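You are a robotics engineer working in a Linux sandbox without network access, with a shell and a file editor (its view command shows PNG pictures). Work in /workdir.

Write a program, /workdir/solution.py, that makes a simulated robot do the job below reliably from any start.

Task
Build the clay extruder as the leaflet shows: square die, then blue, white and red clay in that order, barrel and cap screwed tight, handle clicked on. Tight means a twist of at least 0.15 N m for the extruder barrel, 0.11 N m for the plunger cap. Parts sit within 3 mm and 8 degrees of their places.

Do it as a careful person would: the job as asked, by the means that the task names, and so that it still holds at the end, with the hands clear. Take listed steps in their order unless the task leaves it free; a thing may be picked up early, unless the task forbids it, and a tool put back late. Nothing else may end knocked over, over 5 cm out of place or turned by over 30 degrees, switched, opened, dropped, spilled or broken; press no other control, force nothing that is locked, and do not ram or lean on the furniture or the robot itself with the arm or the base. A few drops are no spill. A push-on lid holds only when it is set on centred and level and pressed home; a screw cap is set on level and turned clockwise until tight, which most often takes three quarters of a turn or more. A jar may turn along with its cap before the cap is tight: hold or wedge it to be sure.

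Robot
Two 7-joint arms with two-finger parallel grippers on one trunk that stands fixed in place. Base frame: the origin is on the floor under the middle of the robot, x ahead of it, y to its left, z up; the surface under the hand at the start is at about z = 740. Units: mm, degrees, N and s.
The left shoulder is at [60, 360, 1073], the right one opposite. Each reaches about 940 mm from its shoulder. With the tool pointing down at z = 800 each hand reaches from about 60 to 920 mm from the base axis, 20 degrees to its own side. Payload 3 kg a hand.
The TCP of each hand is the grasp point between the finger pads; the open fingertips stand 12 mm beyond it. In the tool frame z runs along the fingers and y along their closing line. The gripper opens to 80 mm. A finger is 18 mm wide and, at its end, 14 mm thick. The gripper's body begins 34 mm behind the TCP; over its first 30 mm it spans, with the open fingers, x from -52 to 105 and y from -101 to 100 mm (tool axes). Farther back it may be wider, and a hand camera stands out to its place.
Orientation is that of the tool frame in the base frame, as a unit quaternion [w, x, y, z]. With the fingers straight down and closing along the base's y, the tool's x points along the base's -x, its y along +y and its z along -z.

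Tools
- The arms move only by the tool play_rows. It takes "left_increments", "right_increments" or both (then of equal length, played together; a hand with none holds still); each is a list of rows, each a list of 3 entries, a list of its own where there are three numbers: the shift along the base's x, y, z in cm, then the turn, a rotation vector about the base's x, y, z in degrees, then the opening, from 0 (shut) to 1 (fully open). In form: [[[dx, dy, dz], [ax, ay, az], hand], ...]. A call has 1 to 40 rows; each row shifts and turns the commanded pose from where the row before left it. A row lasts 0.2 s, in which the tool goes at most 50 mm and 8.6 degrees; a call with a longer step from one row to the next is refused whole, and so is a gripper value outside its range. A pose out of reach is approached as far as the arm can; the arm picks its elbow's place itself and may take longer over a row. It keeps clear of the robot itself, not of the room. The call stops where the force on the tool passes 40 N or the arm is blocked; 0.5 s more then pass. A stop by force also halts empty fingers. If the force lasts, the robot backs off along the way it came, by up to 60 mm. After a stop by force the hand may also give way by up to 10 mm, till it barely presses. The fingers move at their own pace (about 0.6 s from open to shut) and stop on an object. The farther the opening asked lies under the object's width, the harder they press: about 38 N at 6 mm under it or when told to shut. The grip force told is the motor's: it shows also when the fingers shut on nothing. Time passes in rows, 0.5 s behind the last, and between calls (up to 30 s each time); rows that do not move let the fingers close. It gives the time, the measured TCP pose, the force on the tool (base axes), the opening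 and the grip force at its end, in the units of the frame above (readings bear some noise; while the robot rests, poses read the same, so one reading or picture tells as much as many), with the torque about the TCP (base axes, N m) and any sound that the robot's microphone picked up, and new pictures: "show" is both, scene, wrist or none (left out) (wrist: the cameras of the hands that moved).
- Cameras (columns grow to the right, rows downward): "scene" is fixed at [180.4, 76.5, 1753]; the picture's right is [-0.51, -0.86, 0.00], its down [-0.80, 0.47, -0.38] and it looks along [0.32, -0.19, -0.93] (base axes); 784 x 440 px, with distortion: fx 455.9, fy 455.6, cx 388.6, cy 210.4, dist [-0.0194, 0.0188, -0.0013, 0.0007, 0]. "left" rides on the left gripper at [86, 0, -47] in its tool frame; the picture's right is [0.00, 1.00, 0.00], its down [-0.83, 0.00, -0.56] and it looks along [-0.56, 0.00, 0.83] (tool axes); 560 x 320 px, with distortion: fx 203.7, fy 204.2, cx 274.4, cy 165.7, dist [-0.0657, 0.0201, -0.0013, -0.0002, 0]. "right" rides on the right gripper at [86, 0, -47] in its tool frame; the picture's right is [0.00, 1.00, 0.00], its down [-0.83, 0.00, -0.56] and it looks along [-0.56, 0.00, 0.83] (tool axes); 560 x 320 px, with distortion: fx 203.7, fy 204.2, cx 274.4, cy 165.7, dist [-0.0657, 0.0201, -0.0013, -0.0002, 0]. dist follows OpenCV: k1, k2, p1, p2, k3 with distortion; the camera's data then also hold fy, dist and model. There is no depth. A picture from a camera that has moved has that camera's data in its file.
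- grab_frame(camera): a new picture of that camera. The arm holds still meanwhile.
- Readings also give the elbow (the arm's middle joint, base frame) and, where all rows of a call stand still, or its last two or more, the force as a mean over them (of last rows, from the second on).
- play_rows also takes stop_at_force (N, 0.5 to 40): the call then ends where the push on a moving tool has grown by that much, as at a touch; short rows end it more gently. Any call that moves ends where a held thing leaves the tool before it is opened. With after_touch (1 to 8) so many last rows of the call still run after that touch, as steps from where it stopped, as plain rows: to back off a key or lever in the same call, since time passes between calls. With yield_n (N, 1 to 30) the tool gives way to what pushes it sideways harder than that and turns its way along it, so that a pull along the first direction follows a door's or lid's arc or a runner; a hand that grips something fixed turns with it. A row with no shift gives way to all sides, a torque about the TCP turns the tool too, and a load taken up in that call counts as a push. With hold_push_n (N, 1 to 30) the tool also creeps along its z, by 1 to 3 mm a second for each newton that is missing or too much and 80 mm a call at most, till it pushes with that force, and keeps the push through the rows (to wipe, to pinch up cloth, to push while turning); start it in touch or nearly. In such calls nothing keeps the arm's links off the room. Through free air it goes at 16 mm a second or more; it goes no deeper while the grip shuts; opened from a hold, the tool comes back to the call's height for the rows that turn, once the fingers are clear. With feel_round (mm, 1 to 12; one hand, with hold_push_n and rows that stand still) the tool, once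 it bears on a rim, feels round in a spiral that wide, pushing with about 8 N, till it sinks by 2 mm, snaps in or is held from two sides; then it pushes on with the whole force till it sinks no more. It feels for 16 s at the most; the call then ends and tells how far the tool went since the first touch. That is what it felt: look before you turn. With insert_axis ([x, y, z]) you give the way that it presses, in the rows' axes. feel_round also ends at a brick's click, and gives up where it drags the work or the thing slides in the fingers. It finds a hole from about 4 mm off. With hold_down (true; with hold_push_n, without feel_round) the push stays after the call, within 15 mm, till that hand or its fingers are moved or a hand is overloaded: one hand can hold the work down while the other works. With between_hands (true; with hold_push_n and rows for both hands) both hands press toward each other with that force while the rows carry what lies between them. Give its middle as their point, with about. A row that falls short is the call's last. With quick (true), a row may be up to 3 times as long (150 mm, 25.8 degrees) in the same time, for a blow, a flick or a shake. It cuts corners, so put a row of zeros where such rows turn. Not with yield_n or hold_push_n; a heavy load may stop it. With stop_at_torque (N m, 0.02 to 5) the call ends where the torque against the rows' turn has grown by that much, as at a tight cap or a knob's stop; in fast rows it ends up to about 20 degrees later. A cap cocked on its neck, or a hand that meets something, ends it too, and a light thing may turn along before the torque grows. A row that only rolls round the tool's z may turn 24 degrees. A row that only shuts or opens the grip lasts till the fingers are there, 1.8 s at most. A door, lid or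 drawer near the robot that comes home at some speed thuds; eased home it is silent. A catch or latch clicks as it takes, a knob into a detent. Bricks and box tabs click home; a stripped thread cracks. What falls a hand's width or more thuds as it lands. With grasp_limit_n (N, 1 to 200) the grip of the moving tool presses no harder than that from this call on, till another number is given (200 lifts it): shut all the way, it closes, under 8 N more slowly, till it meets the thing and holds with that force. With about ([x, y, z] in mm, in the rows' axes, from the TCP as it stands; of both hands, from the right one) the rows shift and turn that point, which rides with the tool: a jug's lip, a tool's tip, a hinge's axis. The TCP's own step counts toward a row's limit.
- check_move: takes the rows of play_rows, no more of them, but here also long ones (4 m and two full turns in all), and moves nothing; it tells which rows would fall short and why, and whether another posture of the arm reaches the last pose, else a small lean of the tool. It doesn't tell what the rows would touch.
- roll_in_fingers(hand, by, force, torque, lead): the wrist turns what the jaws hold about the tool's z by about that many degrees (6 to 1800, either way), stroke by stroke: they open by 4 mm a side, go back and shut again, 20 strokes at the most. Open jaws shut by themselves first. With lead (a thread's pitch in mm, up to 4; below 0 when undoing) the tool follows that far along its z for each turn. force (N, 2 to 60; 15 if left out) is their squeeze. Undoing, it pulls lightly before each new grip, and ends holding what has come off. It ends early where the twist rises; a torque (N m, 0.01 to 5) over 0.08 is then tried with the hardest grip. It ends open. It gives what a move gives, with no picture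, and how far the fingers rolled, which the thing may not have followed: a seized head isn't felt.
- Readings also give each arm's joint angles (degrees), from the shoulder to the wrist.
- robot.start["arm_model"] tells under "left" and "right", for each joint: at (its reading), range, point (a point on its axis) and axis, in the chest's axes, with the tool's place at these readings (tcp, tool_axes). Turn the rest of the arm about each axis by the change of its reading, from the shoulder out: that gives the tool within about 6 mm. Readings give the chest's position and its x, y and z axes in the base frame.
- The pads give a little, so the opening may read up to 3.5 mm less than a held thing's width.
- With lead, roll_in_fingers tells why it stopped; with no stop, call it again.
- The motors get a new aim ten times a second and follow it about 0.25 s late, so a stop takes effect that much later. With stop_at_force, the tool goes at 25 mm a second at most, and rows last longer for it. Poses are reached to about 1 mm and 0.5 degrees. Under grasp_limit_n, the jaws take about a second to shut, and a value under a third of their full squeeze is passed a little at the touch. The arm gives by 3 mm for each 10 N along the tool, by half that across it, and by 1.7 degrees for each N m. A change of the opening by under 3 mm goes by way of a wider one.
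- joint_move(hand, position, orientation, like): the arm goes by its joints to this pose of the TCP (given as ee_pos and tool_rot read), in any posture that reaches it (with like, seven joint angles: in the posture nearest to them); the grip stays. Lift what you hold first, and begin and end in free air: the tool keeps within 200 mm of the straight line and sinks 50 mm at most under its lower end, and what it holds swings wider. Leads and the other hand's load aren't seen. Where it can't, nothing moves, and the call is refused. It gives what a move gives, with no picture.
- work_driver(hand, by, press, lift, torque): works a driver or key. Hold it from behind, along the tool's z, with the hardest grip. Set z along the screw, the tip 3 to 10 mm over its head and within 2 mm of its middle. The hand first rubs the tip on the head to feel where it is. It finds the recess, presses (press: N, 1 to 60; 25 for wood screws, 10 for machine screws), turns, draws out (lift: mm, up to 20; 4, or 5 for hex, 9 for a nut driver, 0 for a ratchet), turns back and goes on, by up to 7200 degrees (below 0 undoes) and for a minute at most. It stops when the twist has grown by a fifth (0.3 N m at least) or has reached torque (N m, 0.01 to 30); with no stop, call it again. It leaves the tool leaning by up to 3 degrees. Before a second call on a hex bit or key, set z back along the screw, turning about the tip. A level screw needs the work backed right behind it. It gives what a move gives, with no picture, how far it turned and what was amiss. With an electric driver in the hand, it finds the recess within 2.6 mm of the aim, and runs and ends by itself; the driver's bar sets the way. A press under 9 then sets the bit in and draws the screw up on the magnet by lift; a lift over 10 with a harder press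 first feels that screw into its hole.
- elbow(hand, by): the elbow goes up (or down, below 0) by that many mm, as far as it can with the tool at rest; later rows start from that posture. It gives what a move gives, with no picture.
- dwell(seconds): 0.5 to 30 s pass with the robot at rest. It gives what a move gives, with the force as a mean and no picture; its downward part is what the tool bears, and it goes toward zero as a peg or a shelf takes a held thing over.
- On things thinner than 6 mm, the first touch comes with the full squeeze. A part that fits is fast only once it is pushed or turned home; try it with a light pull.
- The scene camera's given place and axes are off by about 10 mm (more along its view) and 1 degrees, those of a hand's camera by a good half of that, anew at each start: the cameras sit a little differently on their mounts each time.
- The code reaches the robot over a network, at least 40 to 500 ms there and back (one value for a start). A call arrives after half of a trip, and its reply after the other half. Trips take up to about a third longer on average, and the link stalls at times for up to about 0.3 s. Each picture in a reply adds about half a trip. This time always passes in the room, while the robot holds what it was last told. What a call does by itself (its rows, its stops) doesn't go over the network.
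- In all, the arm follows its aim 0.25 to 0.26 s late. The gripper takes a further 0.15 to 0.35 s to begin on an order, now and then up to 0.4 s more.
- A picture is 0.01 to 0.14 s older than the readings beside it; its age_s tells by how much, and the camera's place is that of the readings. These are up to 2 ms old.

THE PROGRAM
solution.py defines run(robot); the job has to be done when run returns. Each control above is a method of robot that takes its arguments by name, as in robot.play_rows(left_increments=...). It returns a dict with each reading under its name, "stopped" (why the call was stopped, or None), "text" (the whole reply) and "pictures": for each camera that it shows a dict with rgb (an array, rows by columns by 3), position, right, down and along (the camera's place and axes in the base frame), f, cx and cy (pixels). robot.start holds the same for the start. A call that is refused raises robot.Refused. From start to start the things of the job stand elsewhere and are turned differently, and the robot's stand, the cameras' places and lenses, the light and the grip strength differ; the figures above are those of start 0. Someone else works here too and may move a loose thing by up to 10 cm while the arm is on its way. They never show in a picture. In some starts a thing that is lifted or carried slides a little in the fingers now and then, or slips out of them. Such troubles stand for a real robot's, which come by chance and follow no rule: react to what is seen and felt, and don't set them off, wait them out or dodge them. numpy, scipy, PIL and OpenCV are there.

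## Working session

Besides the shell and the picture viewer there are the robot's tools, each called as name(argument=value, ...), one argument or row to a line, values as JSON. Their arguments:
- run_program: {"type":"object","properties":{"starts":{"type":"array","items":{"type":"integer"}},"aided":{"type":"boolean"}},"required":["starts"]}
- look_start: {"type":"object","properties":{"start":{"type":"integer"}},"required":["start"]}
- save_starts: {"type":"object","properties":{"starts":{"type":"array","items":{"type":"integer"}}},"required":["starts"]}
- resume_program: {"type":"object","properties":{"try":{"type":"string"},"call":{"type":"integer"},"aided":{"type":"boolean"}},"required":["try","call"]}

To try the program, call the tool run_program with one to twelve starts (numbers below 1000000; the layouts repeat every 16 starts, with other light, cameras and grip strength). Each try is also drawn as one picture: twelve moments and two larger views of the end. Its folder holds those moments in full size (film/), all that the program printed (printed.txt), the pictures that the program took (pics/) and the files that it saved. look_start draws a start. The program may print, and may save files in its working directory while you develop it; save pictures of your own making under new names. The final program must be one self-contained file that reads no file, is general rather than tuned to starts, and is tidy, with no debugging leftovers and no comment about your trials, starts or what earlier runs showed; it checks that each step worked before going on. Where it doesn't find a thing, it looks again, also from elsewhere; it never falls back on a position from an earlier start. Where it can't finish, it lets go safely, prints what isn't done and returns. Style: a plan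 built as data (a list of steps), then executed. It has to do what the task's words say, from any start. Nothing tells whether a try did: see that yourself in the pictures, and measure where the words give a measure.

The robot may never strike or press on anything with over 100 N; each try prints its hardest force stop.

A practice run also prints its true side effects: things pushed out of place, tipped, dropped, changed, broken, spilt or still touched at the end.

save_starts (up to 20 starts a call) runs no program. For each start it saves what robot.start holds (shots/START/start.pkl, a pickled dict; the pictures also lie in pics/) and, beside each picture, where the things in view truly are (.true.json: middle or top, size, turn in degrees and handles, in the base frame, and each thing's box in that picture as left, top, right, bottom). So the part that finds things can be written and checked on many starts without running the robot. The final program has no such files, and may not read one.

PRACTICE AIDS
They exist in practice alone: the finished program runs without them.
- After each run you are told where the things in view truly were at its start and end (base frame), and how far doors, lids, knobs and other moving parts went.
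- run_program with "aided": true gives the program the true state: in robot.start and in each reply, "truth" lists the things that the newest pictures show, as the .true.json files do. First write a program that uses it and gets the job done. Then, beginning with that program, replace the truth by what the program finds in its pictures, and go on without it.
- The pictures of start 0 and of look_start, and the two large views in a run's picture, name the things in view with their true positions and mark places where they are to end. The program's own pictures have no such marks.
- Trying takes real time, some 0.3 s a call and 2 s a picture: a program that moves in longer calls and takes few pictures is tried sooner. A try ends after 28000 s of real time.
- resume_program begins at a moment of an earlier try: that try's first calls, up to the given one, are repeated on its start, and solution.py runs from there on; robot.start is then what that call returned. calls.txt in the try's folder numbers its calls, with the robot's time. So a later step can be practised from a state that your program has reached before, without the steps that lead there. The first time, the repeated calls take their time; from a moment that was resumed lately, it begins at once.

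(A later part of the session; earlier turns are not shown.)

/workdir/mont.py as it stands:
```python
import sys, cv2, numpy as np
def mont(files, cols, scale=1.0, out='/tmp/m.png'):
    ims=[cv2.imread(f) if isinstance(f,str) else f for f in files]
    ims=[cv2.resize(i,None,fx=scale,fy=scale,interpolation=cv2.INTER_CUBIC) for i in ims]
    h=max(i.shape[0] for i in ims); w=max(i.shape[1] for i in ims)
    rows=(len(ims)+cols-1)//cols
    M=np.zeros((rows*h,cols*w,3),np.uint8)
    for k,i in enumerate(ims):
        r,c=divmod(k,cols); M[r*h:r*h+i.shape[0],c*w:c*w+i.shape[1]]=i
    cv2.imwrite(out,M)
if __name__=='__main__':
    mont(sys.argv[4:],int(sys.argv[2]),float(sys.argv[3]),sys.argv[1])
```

View /tmp/m.png

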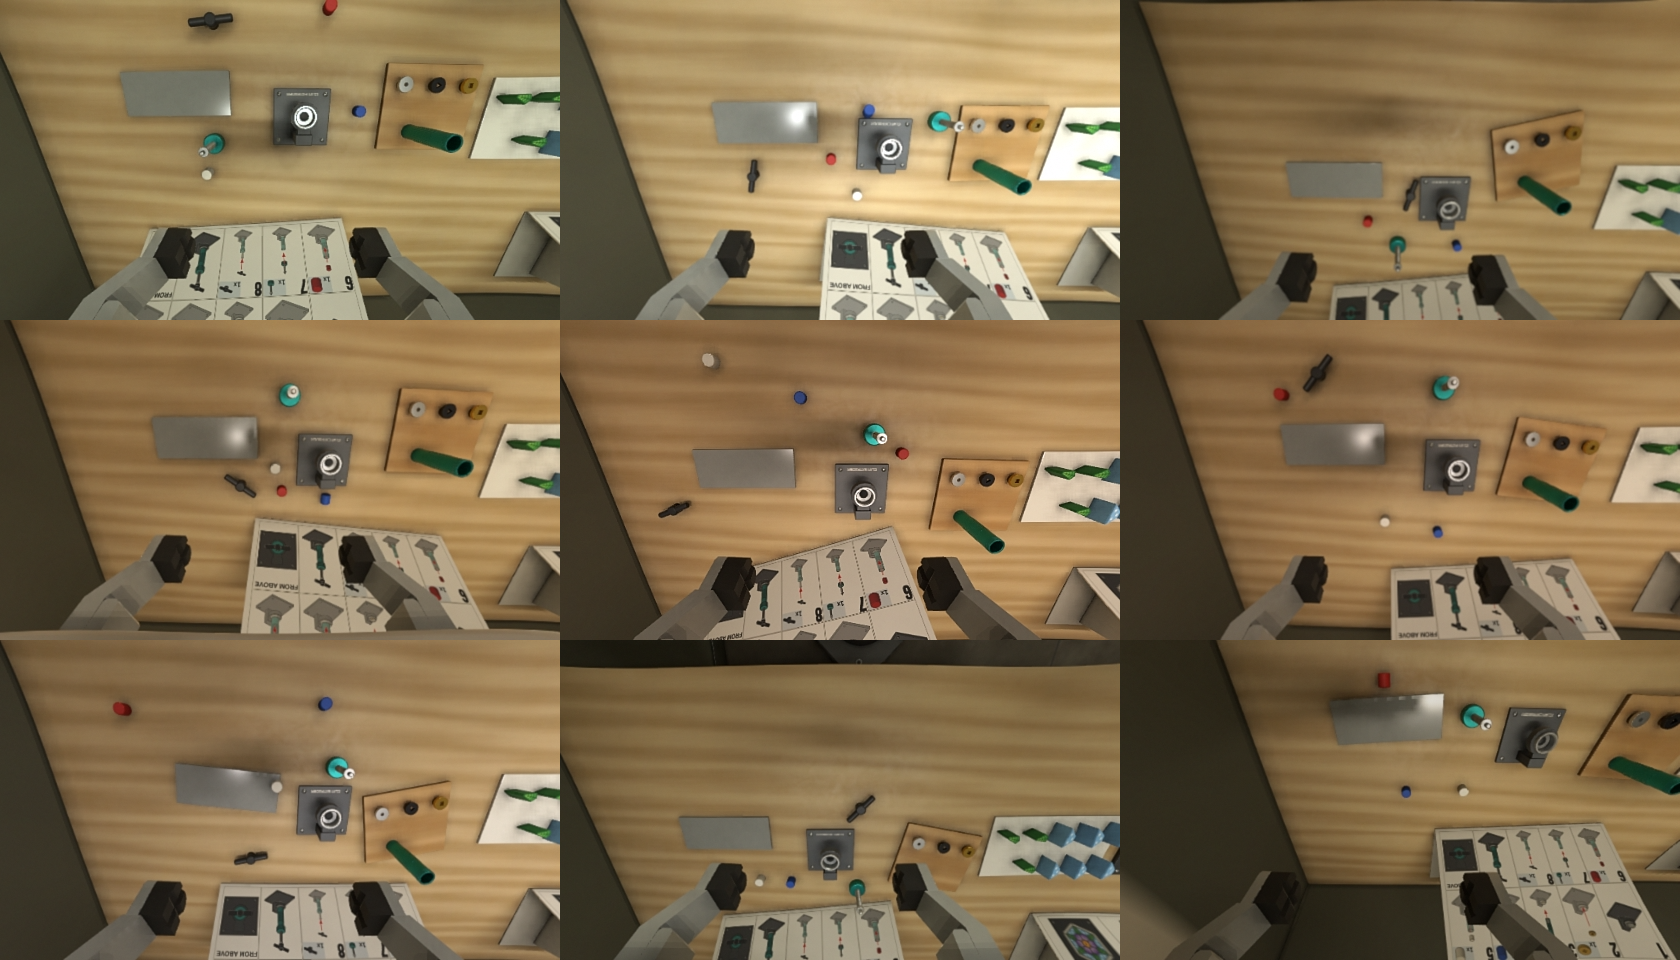

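```bash
cd /workdir
python3 - <<'E'
import pickle,cv2,sys,numpy as np
from mont import mont
L=pickle.load(open('runs/003_start0/log.pkl','rb'))
print([(l['tag'],l['cam']) for l in L])
ims=[l['pic']['rgb'][...,::-1].copy() for l in L if not l['tag'].startswith('stand')]
ims+=[cv2.imread('shots/0/pics/000_scene.png'),cv2.imread('shots/5/pics/000_scene.png')]
mont(ims,2,1.0,'/tmp/m.png')
import json
for t in json.load(open('shots/9/pics/000_right.true.json'))['things']+json.load(open('shots/9/pics/000_left.true.json'))['things']: print(t['name'],t['centre'],t['size'],t['yaw'],t['foot_top_z'])
E
ls runs/011_start0 runs/011_start0/film
```

```text
[('stand', 'right'), ('stand', 'right'), ('stand', 'right'), ('stand', 'right'), ('stand', 'right'), ('stand', 'right'), ('stand', 'right'), ('stand', 'right'), ('hand', 'right'), ('hand', 'right'), ('hand', 'right'), ('shut', 'left'), ('hand', 'right'), ('', 'scene')]
square die [535.0, 206.0, 761.0] [26.0, 26.0, 6.0] -94.0 [758.0, 764.0]
clay slug [679.0, -303.0, 750.0] [19.0, 19.0, 20.0] 44.0 [740.0, 760.0]
clay slug [675.0, -185.0, 750.0] [19.0, 19.0, 20.0] -10.0 [740.0, 760.0]
clay slug [478.0, -344.0, 750.0] [19.0, 19.0, 20.0] 91.0 [736.0, 763.0]
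extruder barrel [609.0, 114.0, 802.0] [26.0, 25.0, 105.0] -94.0 [750.0, 855.0]
plunger cap [529.0, -195.0, 781.0] [36.0, 36.0, 83.0] 82.0 [740.0, 823.0]
tee handle [368.0, -262.0, 750.0] [70.0, 20.0, 20.0] 96.0 [740.0, 760.0]
triangle die [532.0, 149.0, 761.0] [26.0, 26.0, 6.0] -94.0 [758.0, 764.0]
die board [571.0, 147.0, 755.0] [170.0, 150.0, 30.0] -94.0 [740.0, 770.0]
round die [528.0, 92.0, 761.0] [26.0, 26.0, 6.0] -94.0 [758.0, 764.0]
leaf rod [525.0, 288.0, 763.0] [27.0, 18.0, 34.0] -103.0 [746.0, 780.0]
leaf rod [600.0, 347.0, 763.0] [27.0, 18.0, 34.0] -91.0 [746.0, 780.0]
small tile [539.0, -339.0, 743.0] [190.0, 75.0, 6.0] -86.0 [740.0, 746.0]
leaf rod [525.0, 347.0, 763.0] [27.0, 18.0, 34.0] -80.0 [746.0, 780.0]
filler rod [605.0, 406.0, 763.0] [14.0, 45.0, 34.0] -90.0 [746.0, 780.0]
leaflet [873.0, -16.0, 873.0] [420.0, 193.0, 265.0] -88.0 [740.0, 1005.0]
square die [535.0, 206.0, 761.0] [26.0, 26.0, 6.0] -94.0 [758.0, 764.0]
clay slug [679.0, -303.0, 750.0] [19.0, 19.0, 20.0] 44.0 [740.0, 760.0]
clay slug [675.0, -185.0, 750.0] [19.0, 19.0, 20.0] -10.0 [740.0, 760.0]
clay slug [478.0, -344.0, 750.0] [19.0, 19.0, 20.0] 91.0 [736.0, 763.0]
extruder barrel [609.0, 114.0, 802.0] [26.0, 25.0, 105.0] -94.0 [750.0, 855.0]
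plunger cap [529.0, -195.0, 781.0] [36.0, 36.0, 83.0] 82.0 [740.0, 823.0]
tee handle [368.0, -262.0, 750.0] [70.0, 20.0, 20.0] 96.0 [740.0, 760.0]
triangle die [532.0, 149.0, 761.0] [26.0, 26.0, 6.0] -94.0 [758.0, 764.0]
die board [571.0, 147.0, 755.0] [170.0, 150.0, 30.0] -94.0 [740.0, 770.0]
round die [528.0, 92.0, 761.0] [26.0, 26.0, 6.0] -94.0 [758.0, 764.0]
leaf rod [525.0, 288.0, 763.0] [27.0, 18.0, 34.0] -103.0 [746.0, 780.0]
leaf rod [600.0, 347.0, 763.0] [27.0, 18.0, 34.0] -91.0 [746.0, 780.0]
small tile [539.0, -339.0, 743.0] [190.0, 75.0, 6.0] -86.0 [740.0, 746.0]
leaf rod [525.0, 347.0, 763.0] [27.0, 18.0, 34.0] -80.0 [746.0, 780.0]
filler rod [605.0, 406.0, 763.0] [14.0, 45.0, 34.0] -90.0 [746.0, 780.0]
leaflet [873.0, -16.0, 873.0] [420.0, 193.0, 265.0] -88.0 [740.0, 1005.0]
runs/011_start0:
calls.txt
film
film.png
log.pkl
out.txt
pics
printed.txt
solution.py

runs/011_start0/film:
00_369s.png
01_390s.png
02_410s.png
03_432s.png
04_457s.png
05_485s.png
06_512s.png
07_540s.png
08_569s.png
09_600s.png
10_633s.png
11_644s.png
```

View /tmp/m.png

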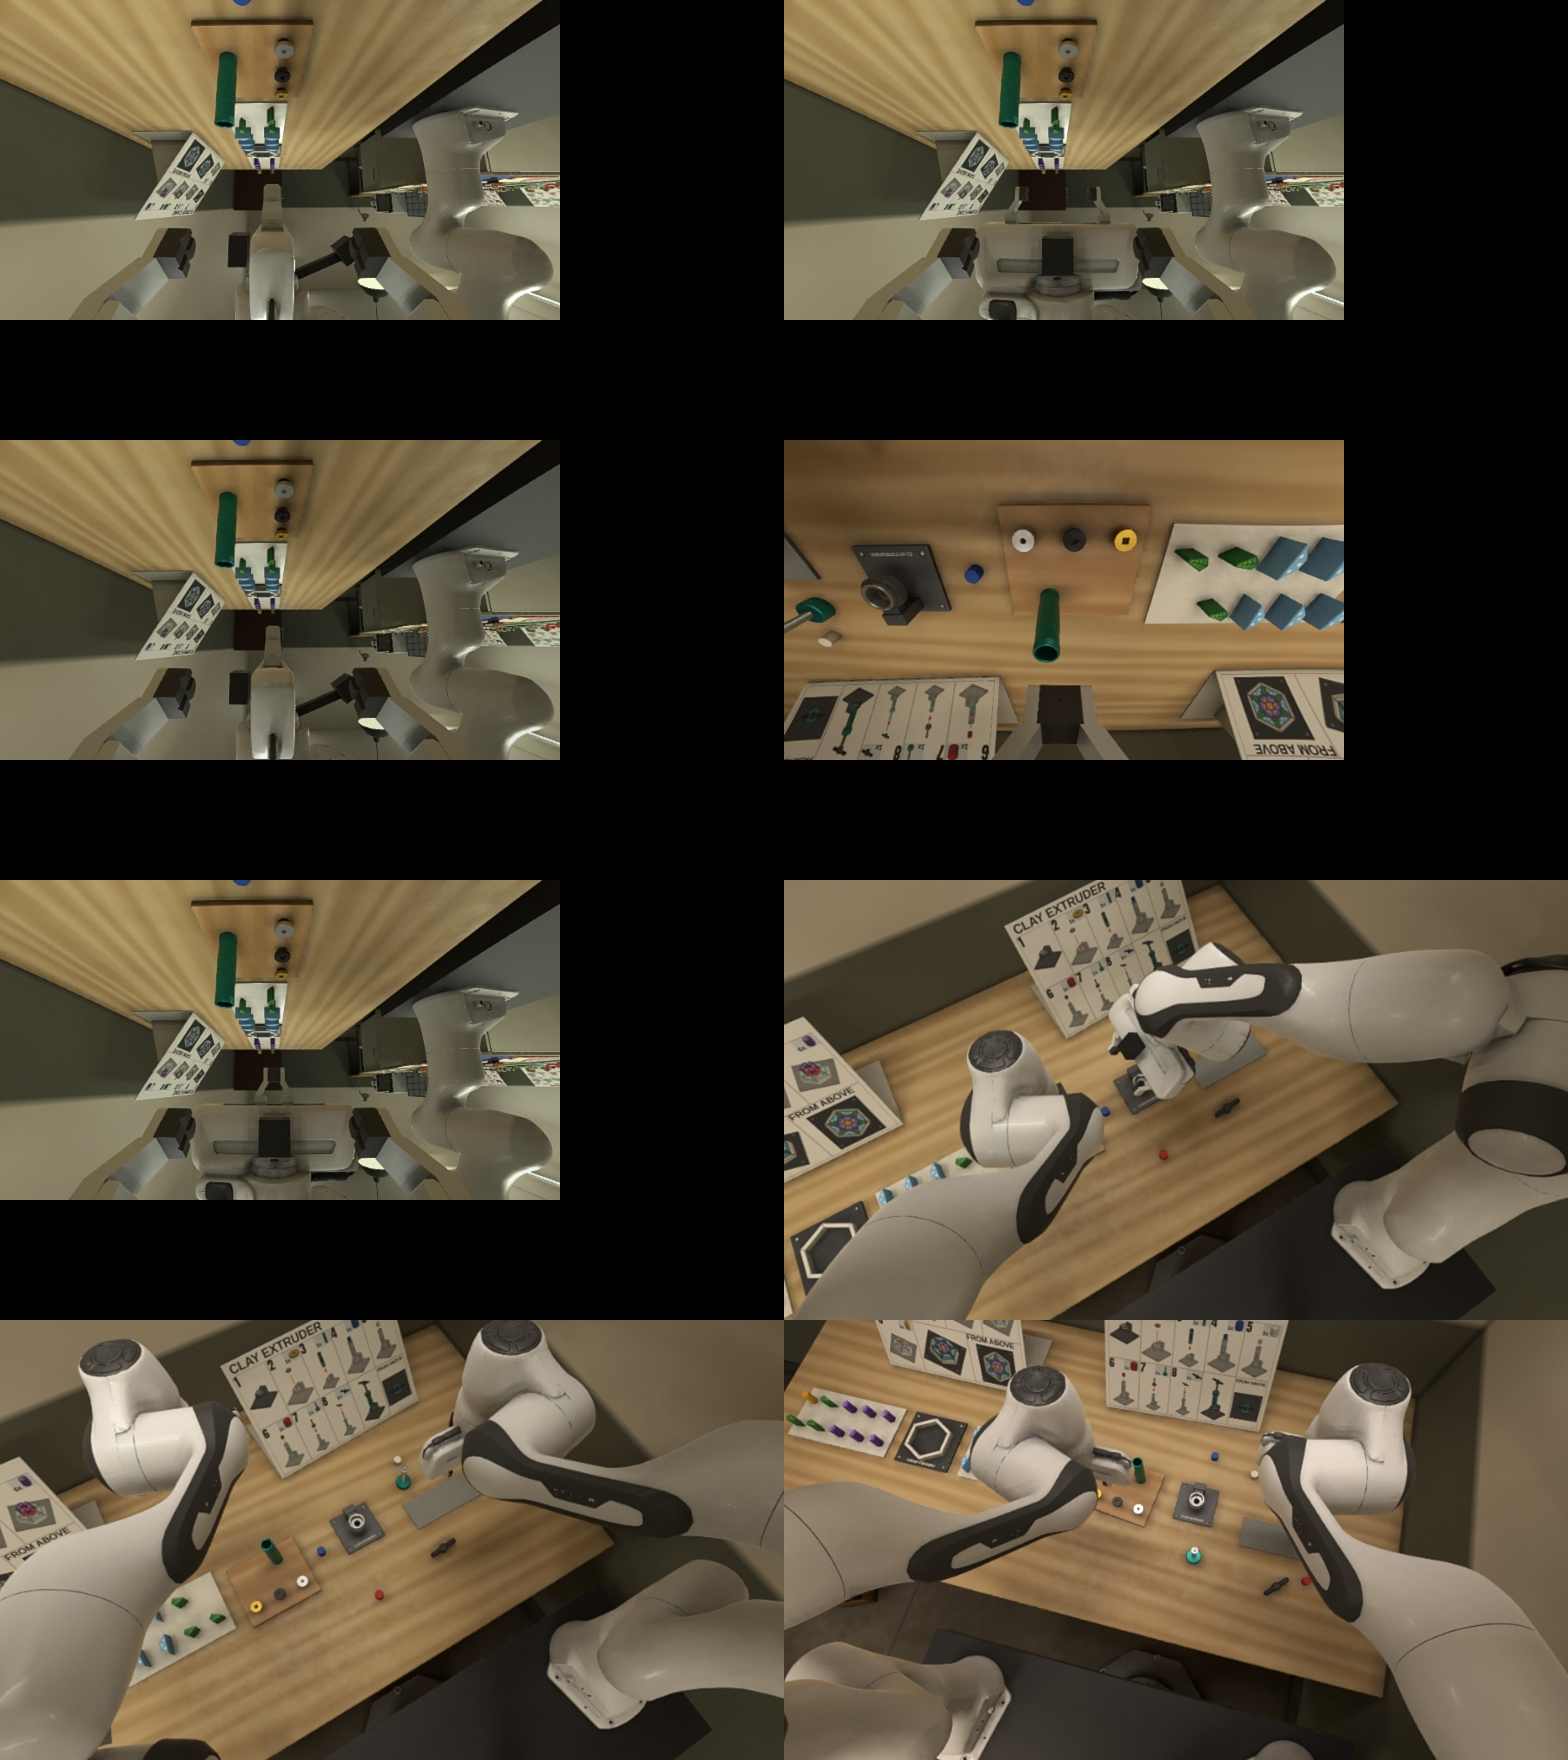

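```bash
cd /workdir; python3 - <<'E'
import pickle,cv2,sys,numpy as np
from mont import mont
ims=[]
for r in ('002','004','006'):
    L=pickle.load(open(f'runs/{r}_start0/log.pkl','rb'))
    print(r,[(i,l['tag']) for i,l in enumerate(L)])
    for i,l in enumerate(L):
        im=l['pic']['rgb'][...,::-1][70:320,170:390].copy()
        if l['tag'].startswith(('leaf',)): continue
        cv2.putText(im,f"{r}.{i}",(2,12),0,.4,(255,255,255)); ims.append(im)
mont(ims[:40],8,1.0,'/tmp/m.png'); print(len(ims))
p=L[0]['pic']; print({k:v for k,v in p.items() if k!='rgb'})
E
```

```text
002 [(0, 'stand'), (1, 'stand'), (2, 'stand'), (3, 'stand'), (4, 'stand'), (5, 'stand'), (6, 'standtop'), (7, 'cap'), (8, 'cap'), (9, 'handle'), (10, 'leaflet'), (11, 'leaflet'), (12, 'leaflet'), (13, 'leaflet'), (14, 'leaflet'), (15, 'leaflet'), (16, 'barrel'), (17, 'barreltop'), (18, 'dies'), (19, 'dies')]
004 [(0, 'square'), (1, 'square'), (2, 'square'), (3, 'square'), (4, 'square'), (5, 'square'), (6, 'square'), (7, 'barrel'), (8, 'barrel'), (9, 'barrel'), (10, 'barrel'), (11, 'barrel'), (12, 'barrel')]
006 [(0, 'slug'), (1, 'slug'), (2, 'slug'), (3, 'slug'), (4, 'slug'), (5, 'slug'), (6, 'slug'), (7, 'slug'), (8, 'slug'), (9, 'slug'), (10, 'slug'), (11, 'slug'), (12, 'slug'), (13, 'slug'), (14, 'slug'), (15, 'slug'), (16, 'slug'), (17, 'slug'), (18, 'cap'), (19, 'cap'), (20, 'cap'), (21, 'cap'), (22, 'cap'), (23, 'cap'), (24, 'cap'), (25, 'cap'), (26, 'handle'), (27, 'handle'), (28, 'handle'), (29, 'handle'), (30, 'handle'), (31, 'handle'), (32, '')]
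60
{'position': array([548. , -46.6, 844.4]), 'right': array([-0.9997, -0.0061, -0.023 ]), 'down': array([-0.0168,  0.8649,  0.5015]), 'along': array([ 0.0169,  0.5018, -0.8649]), 'f': 203.7, 'cx': 274.4, 'cy': 165.7, 'fy': 204.2, 'dist': array([-0.0657,  0.0201, -0.0013, -0.0002,  0.    ]), 'model': 'radial', 'age_s': 0.044}
```

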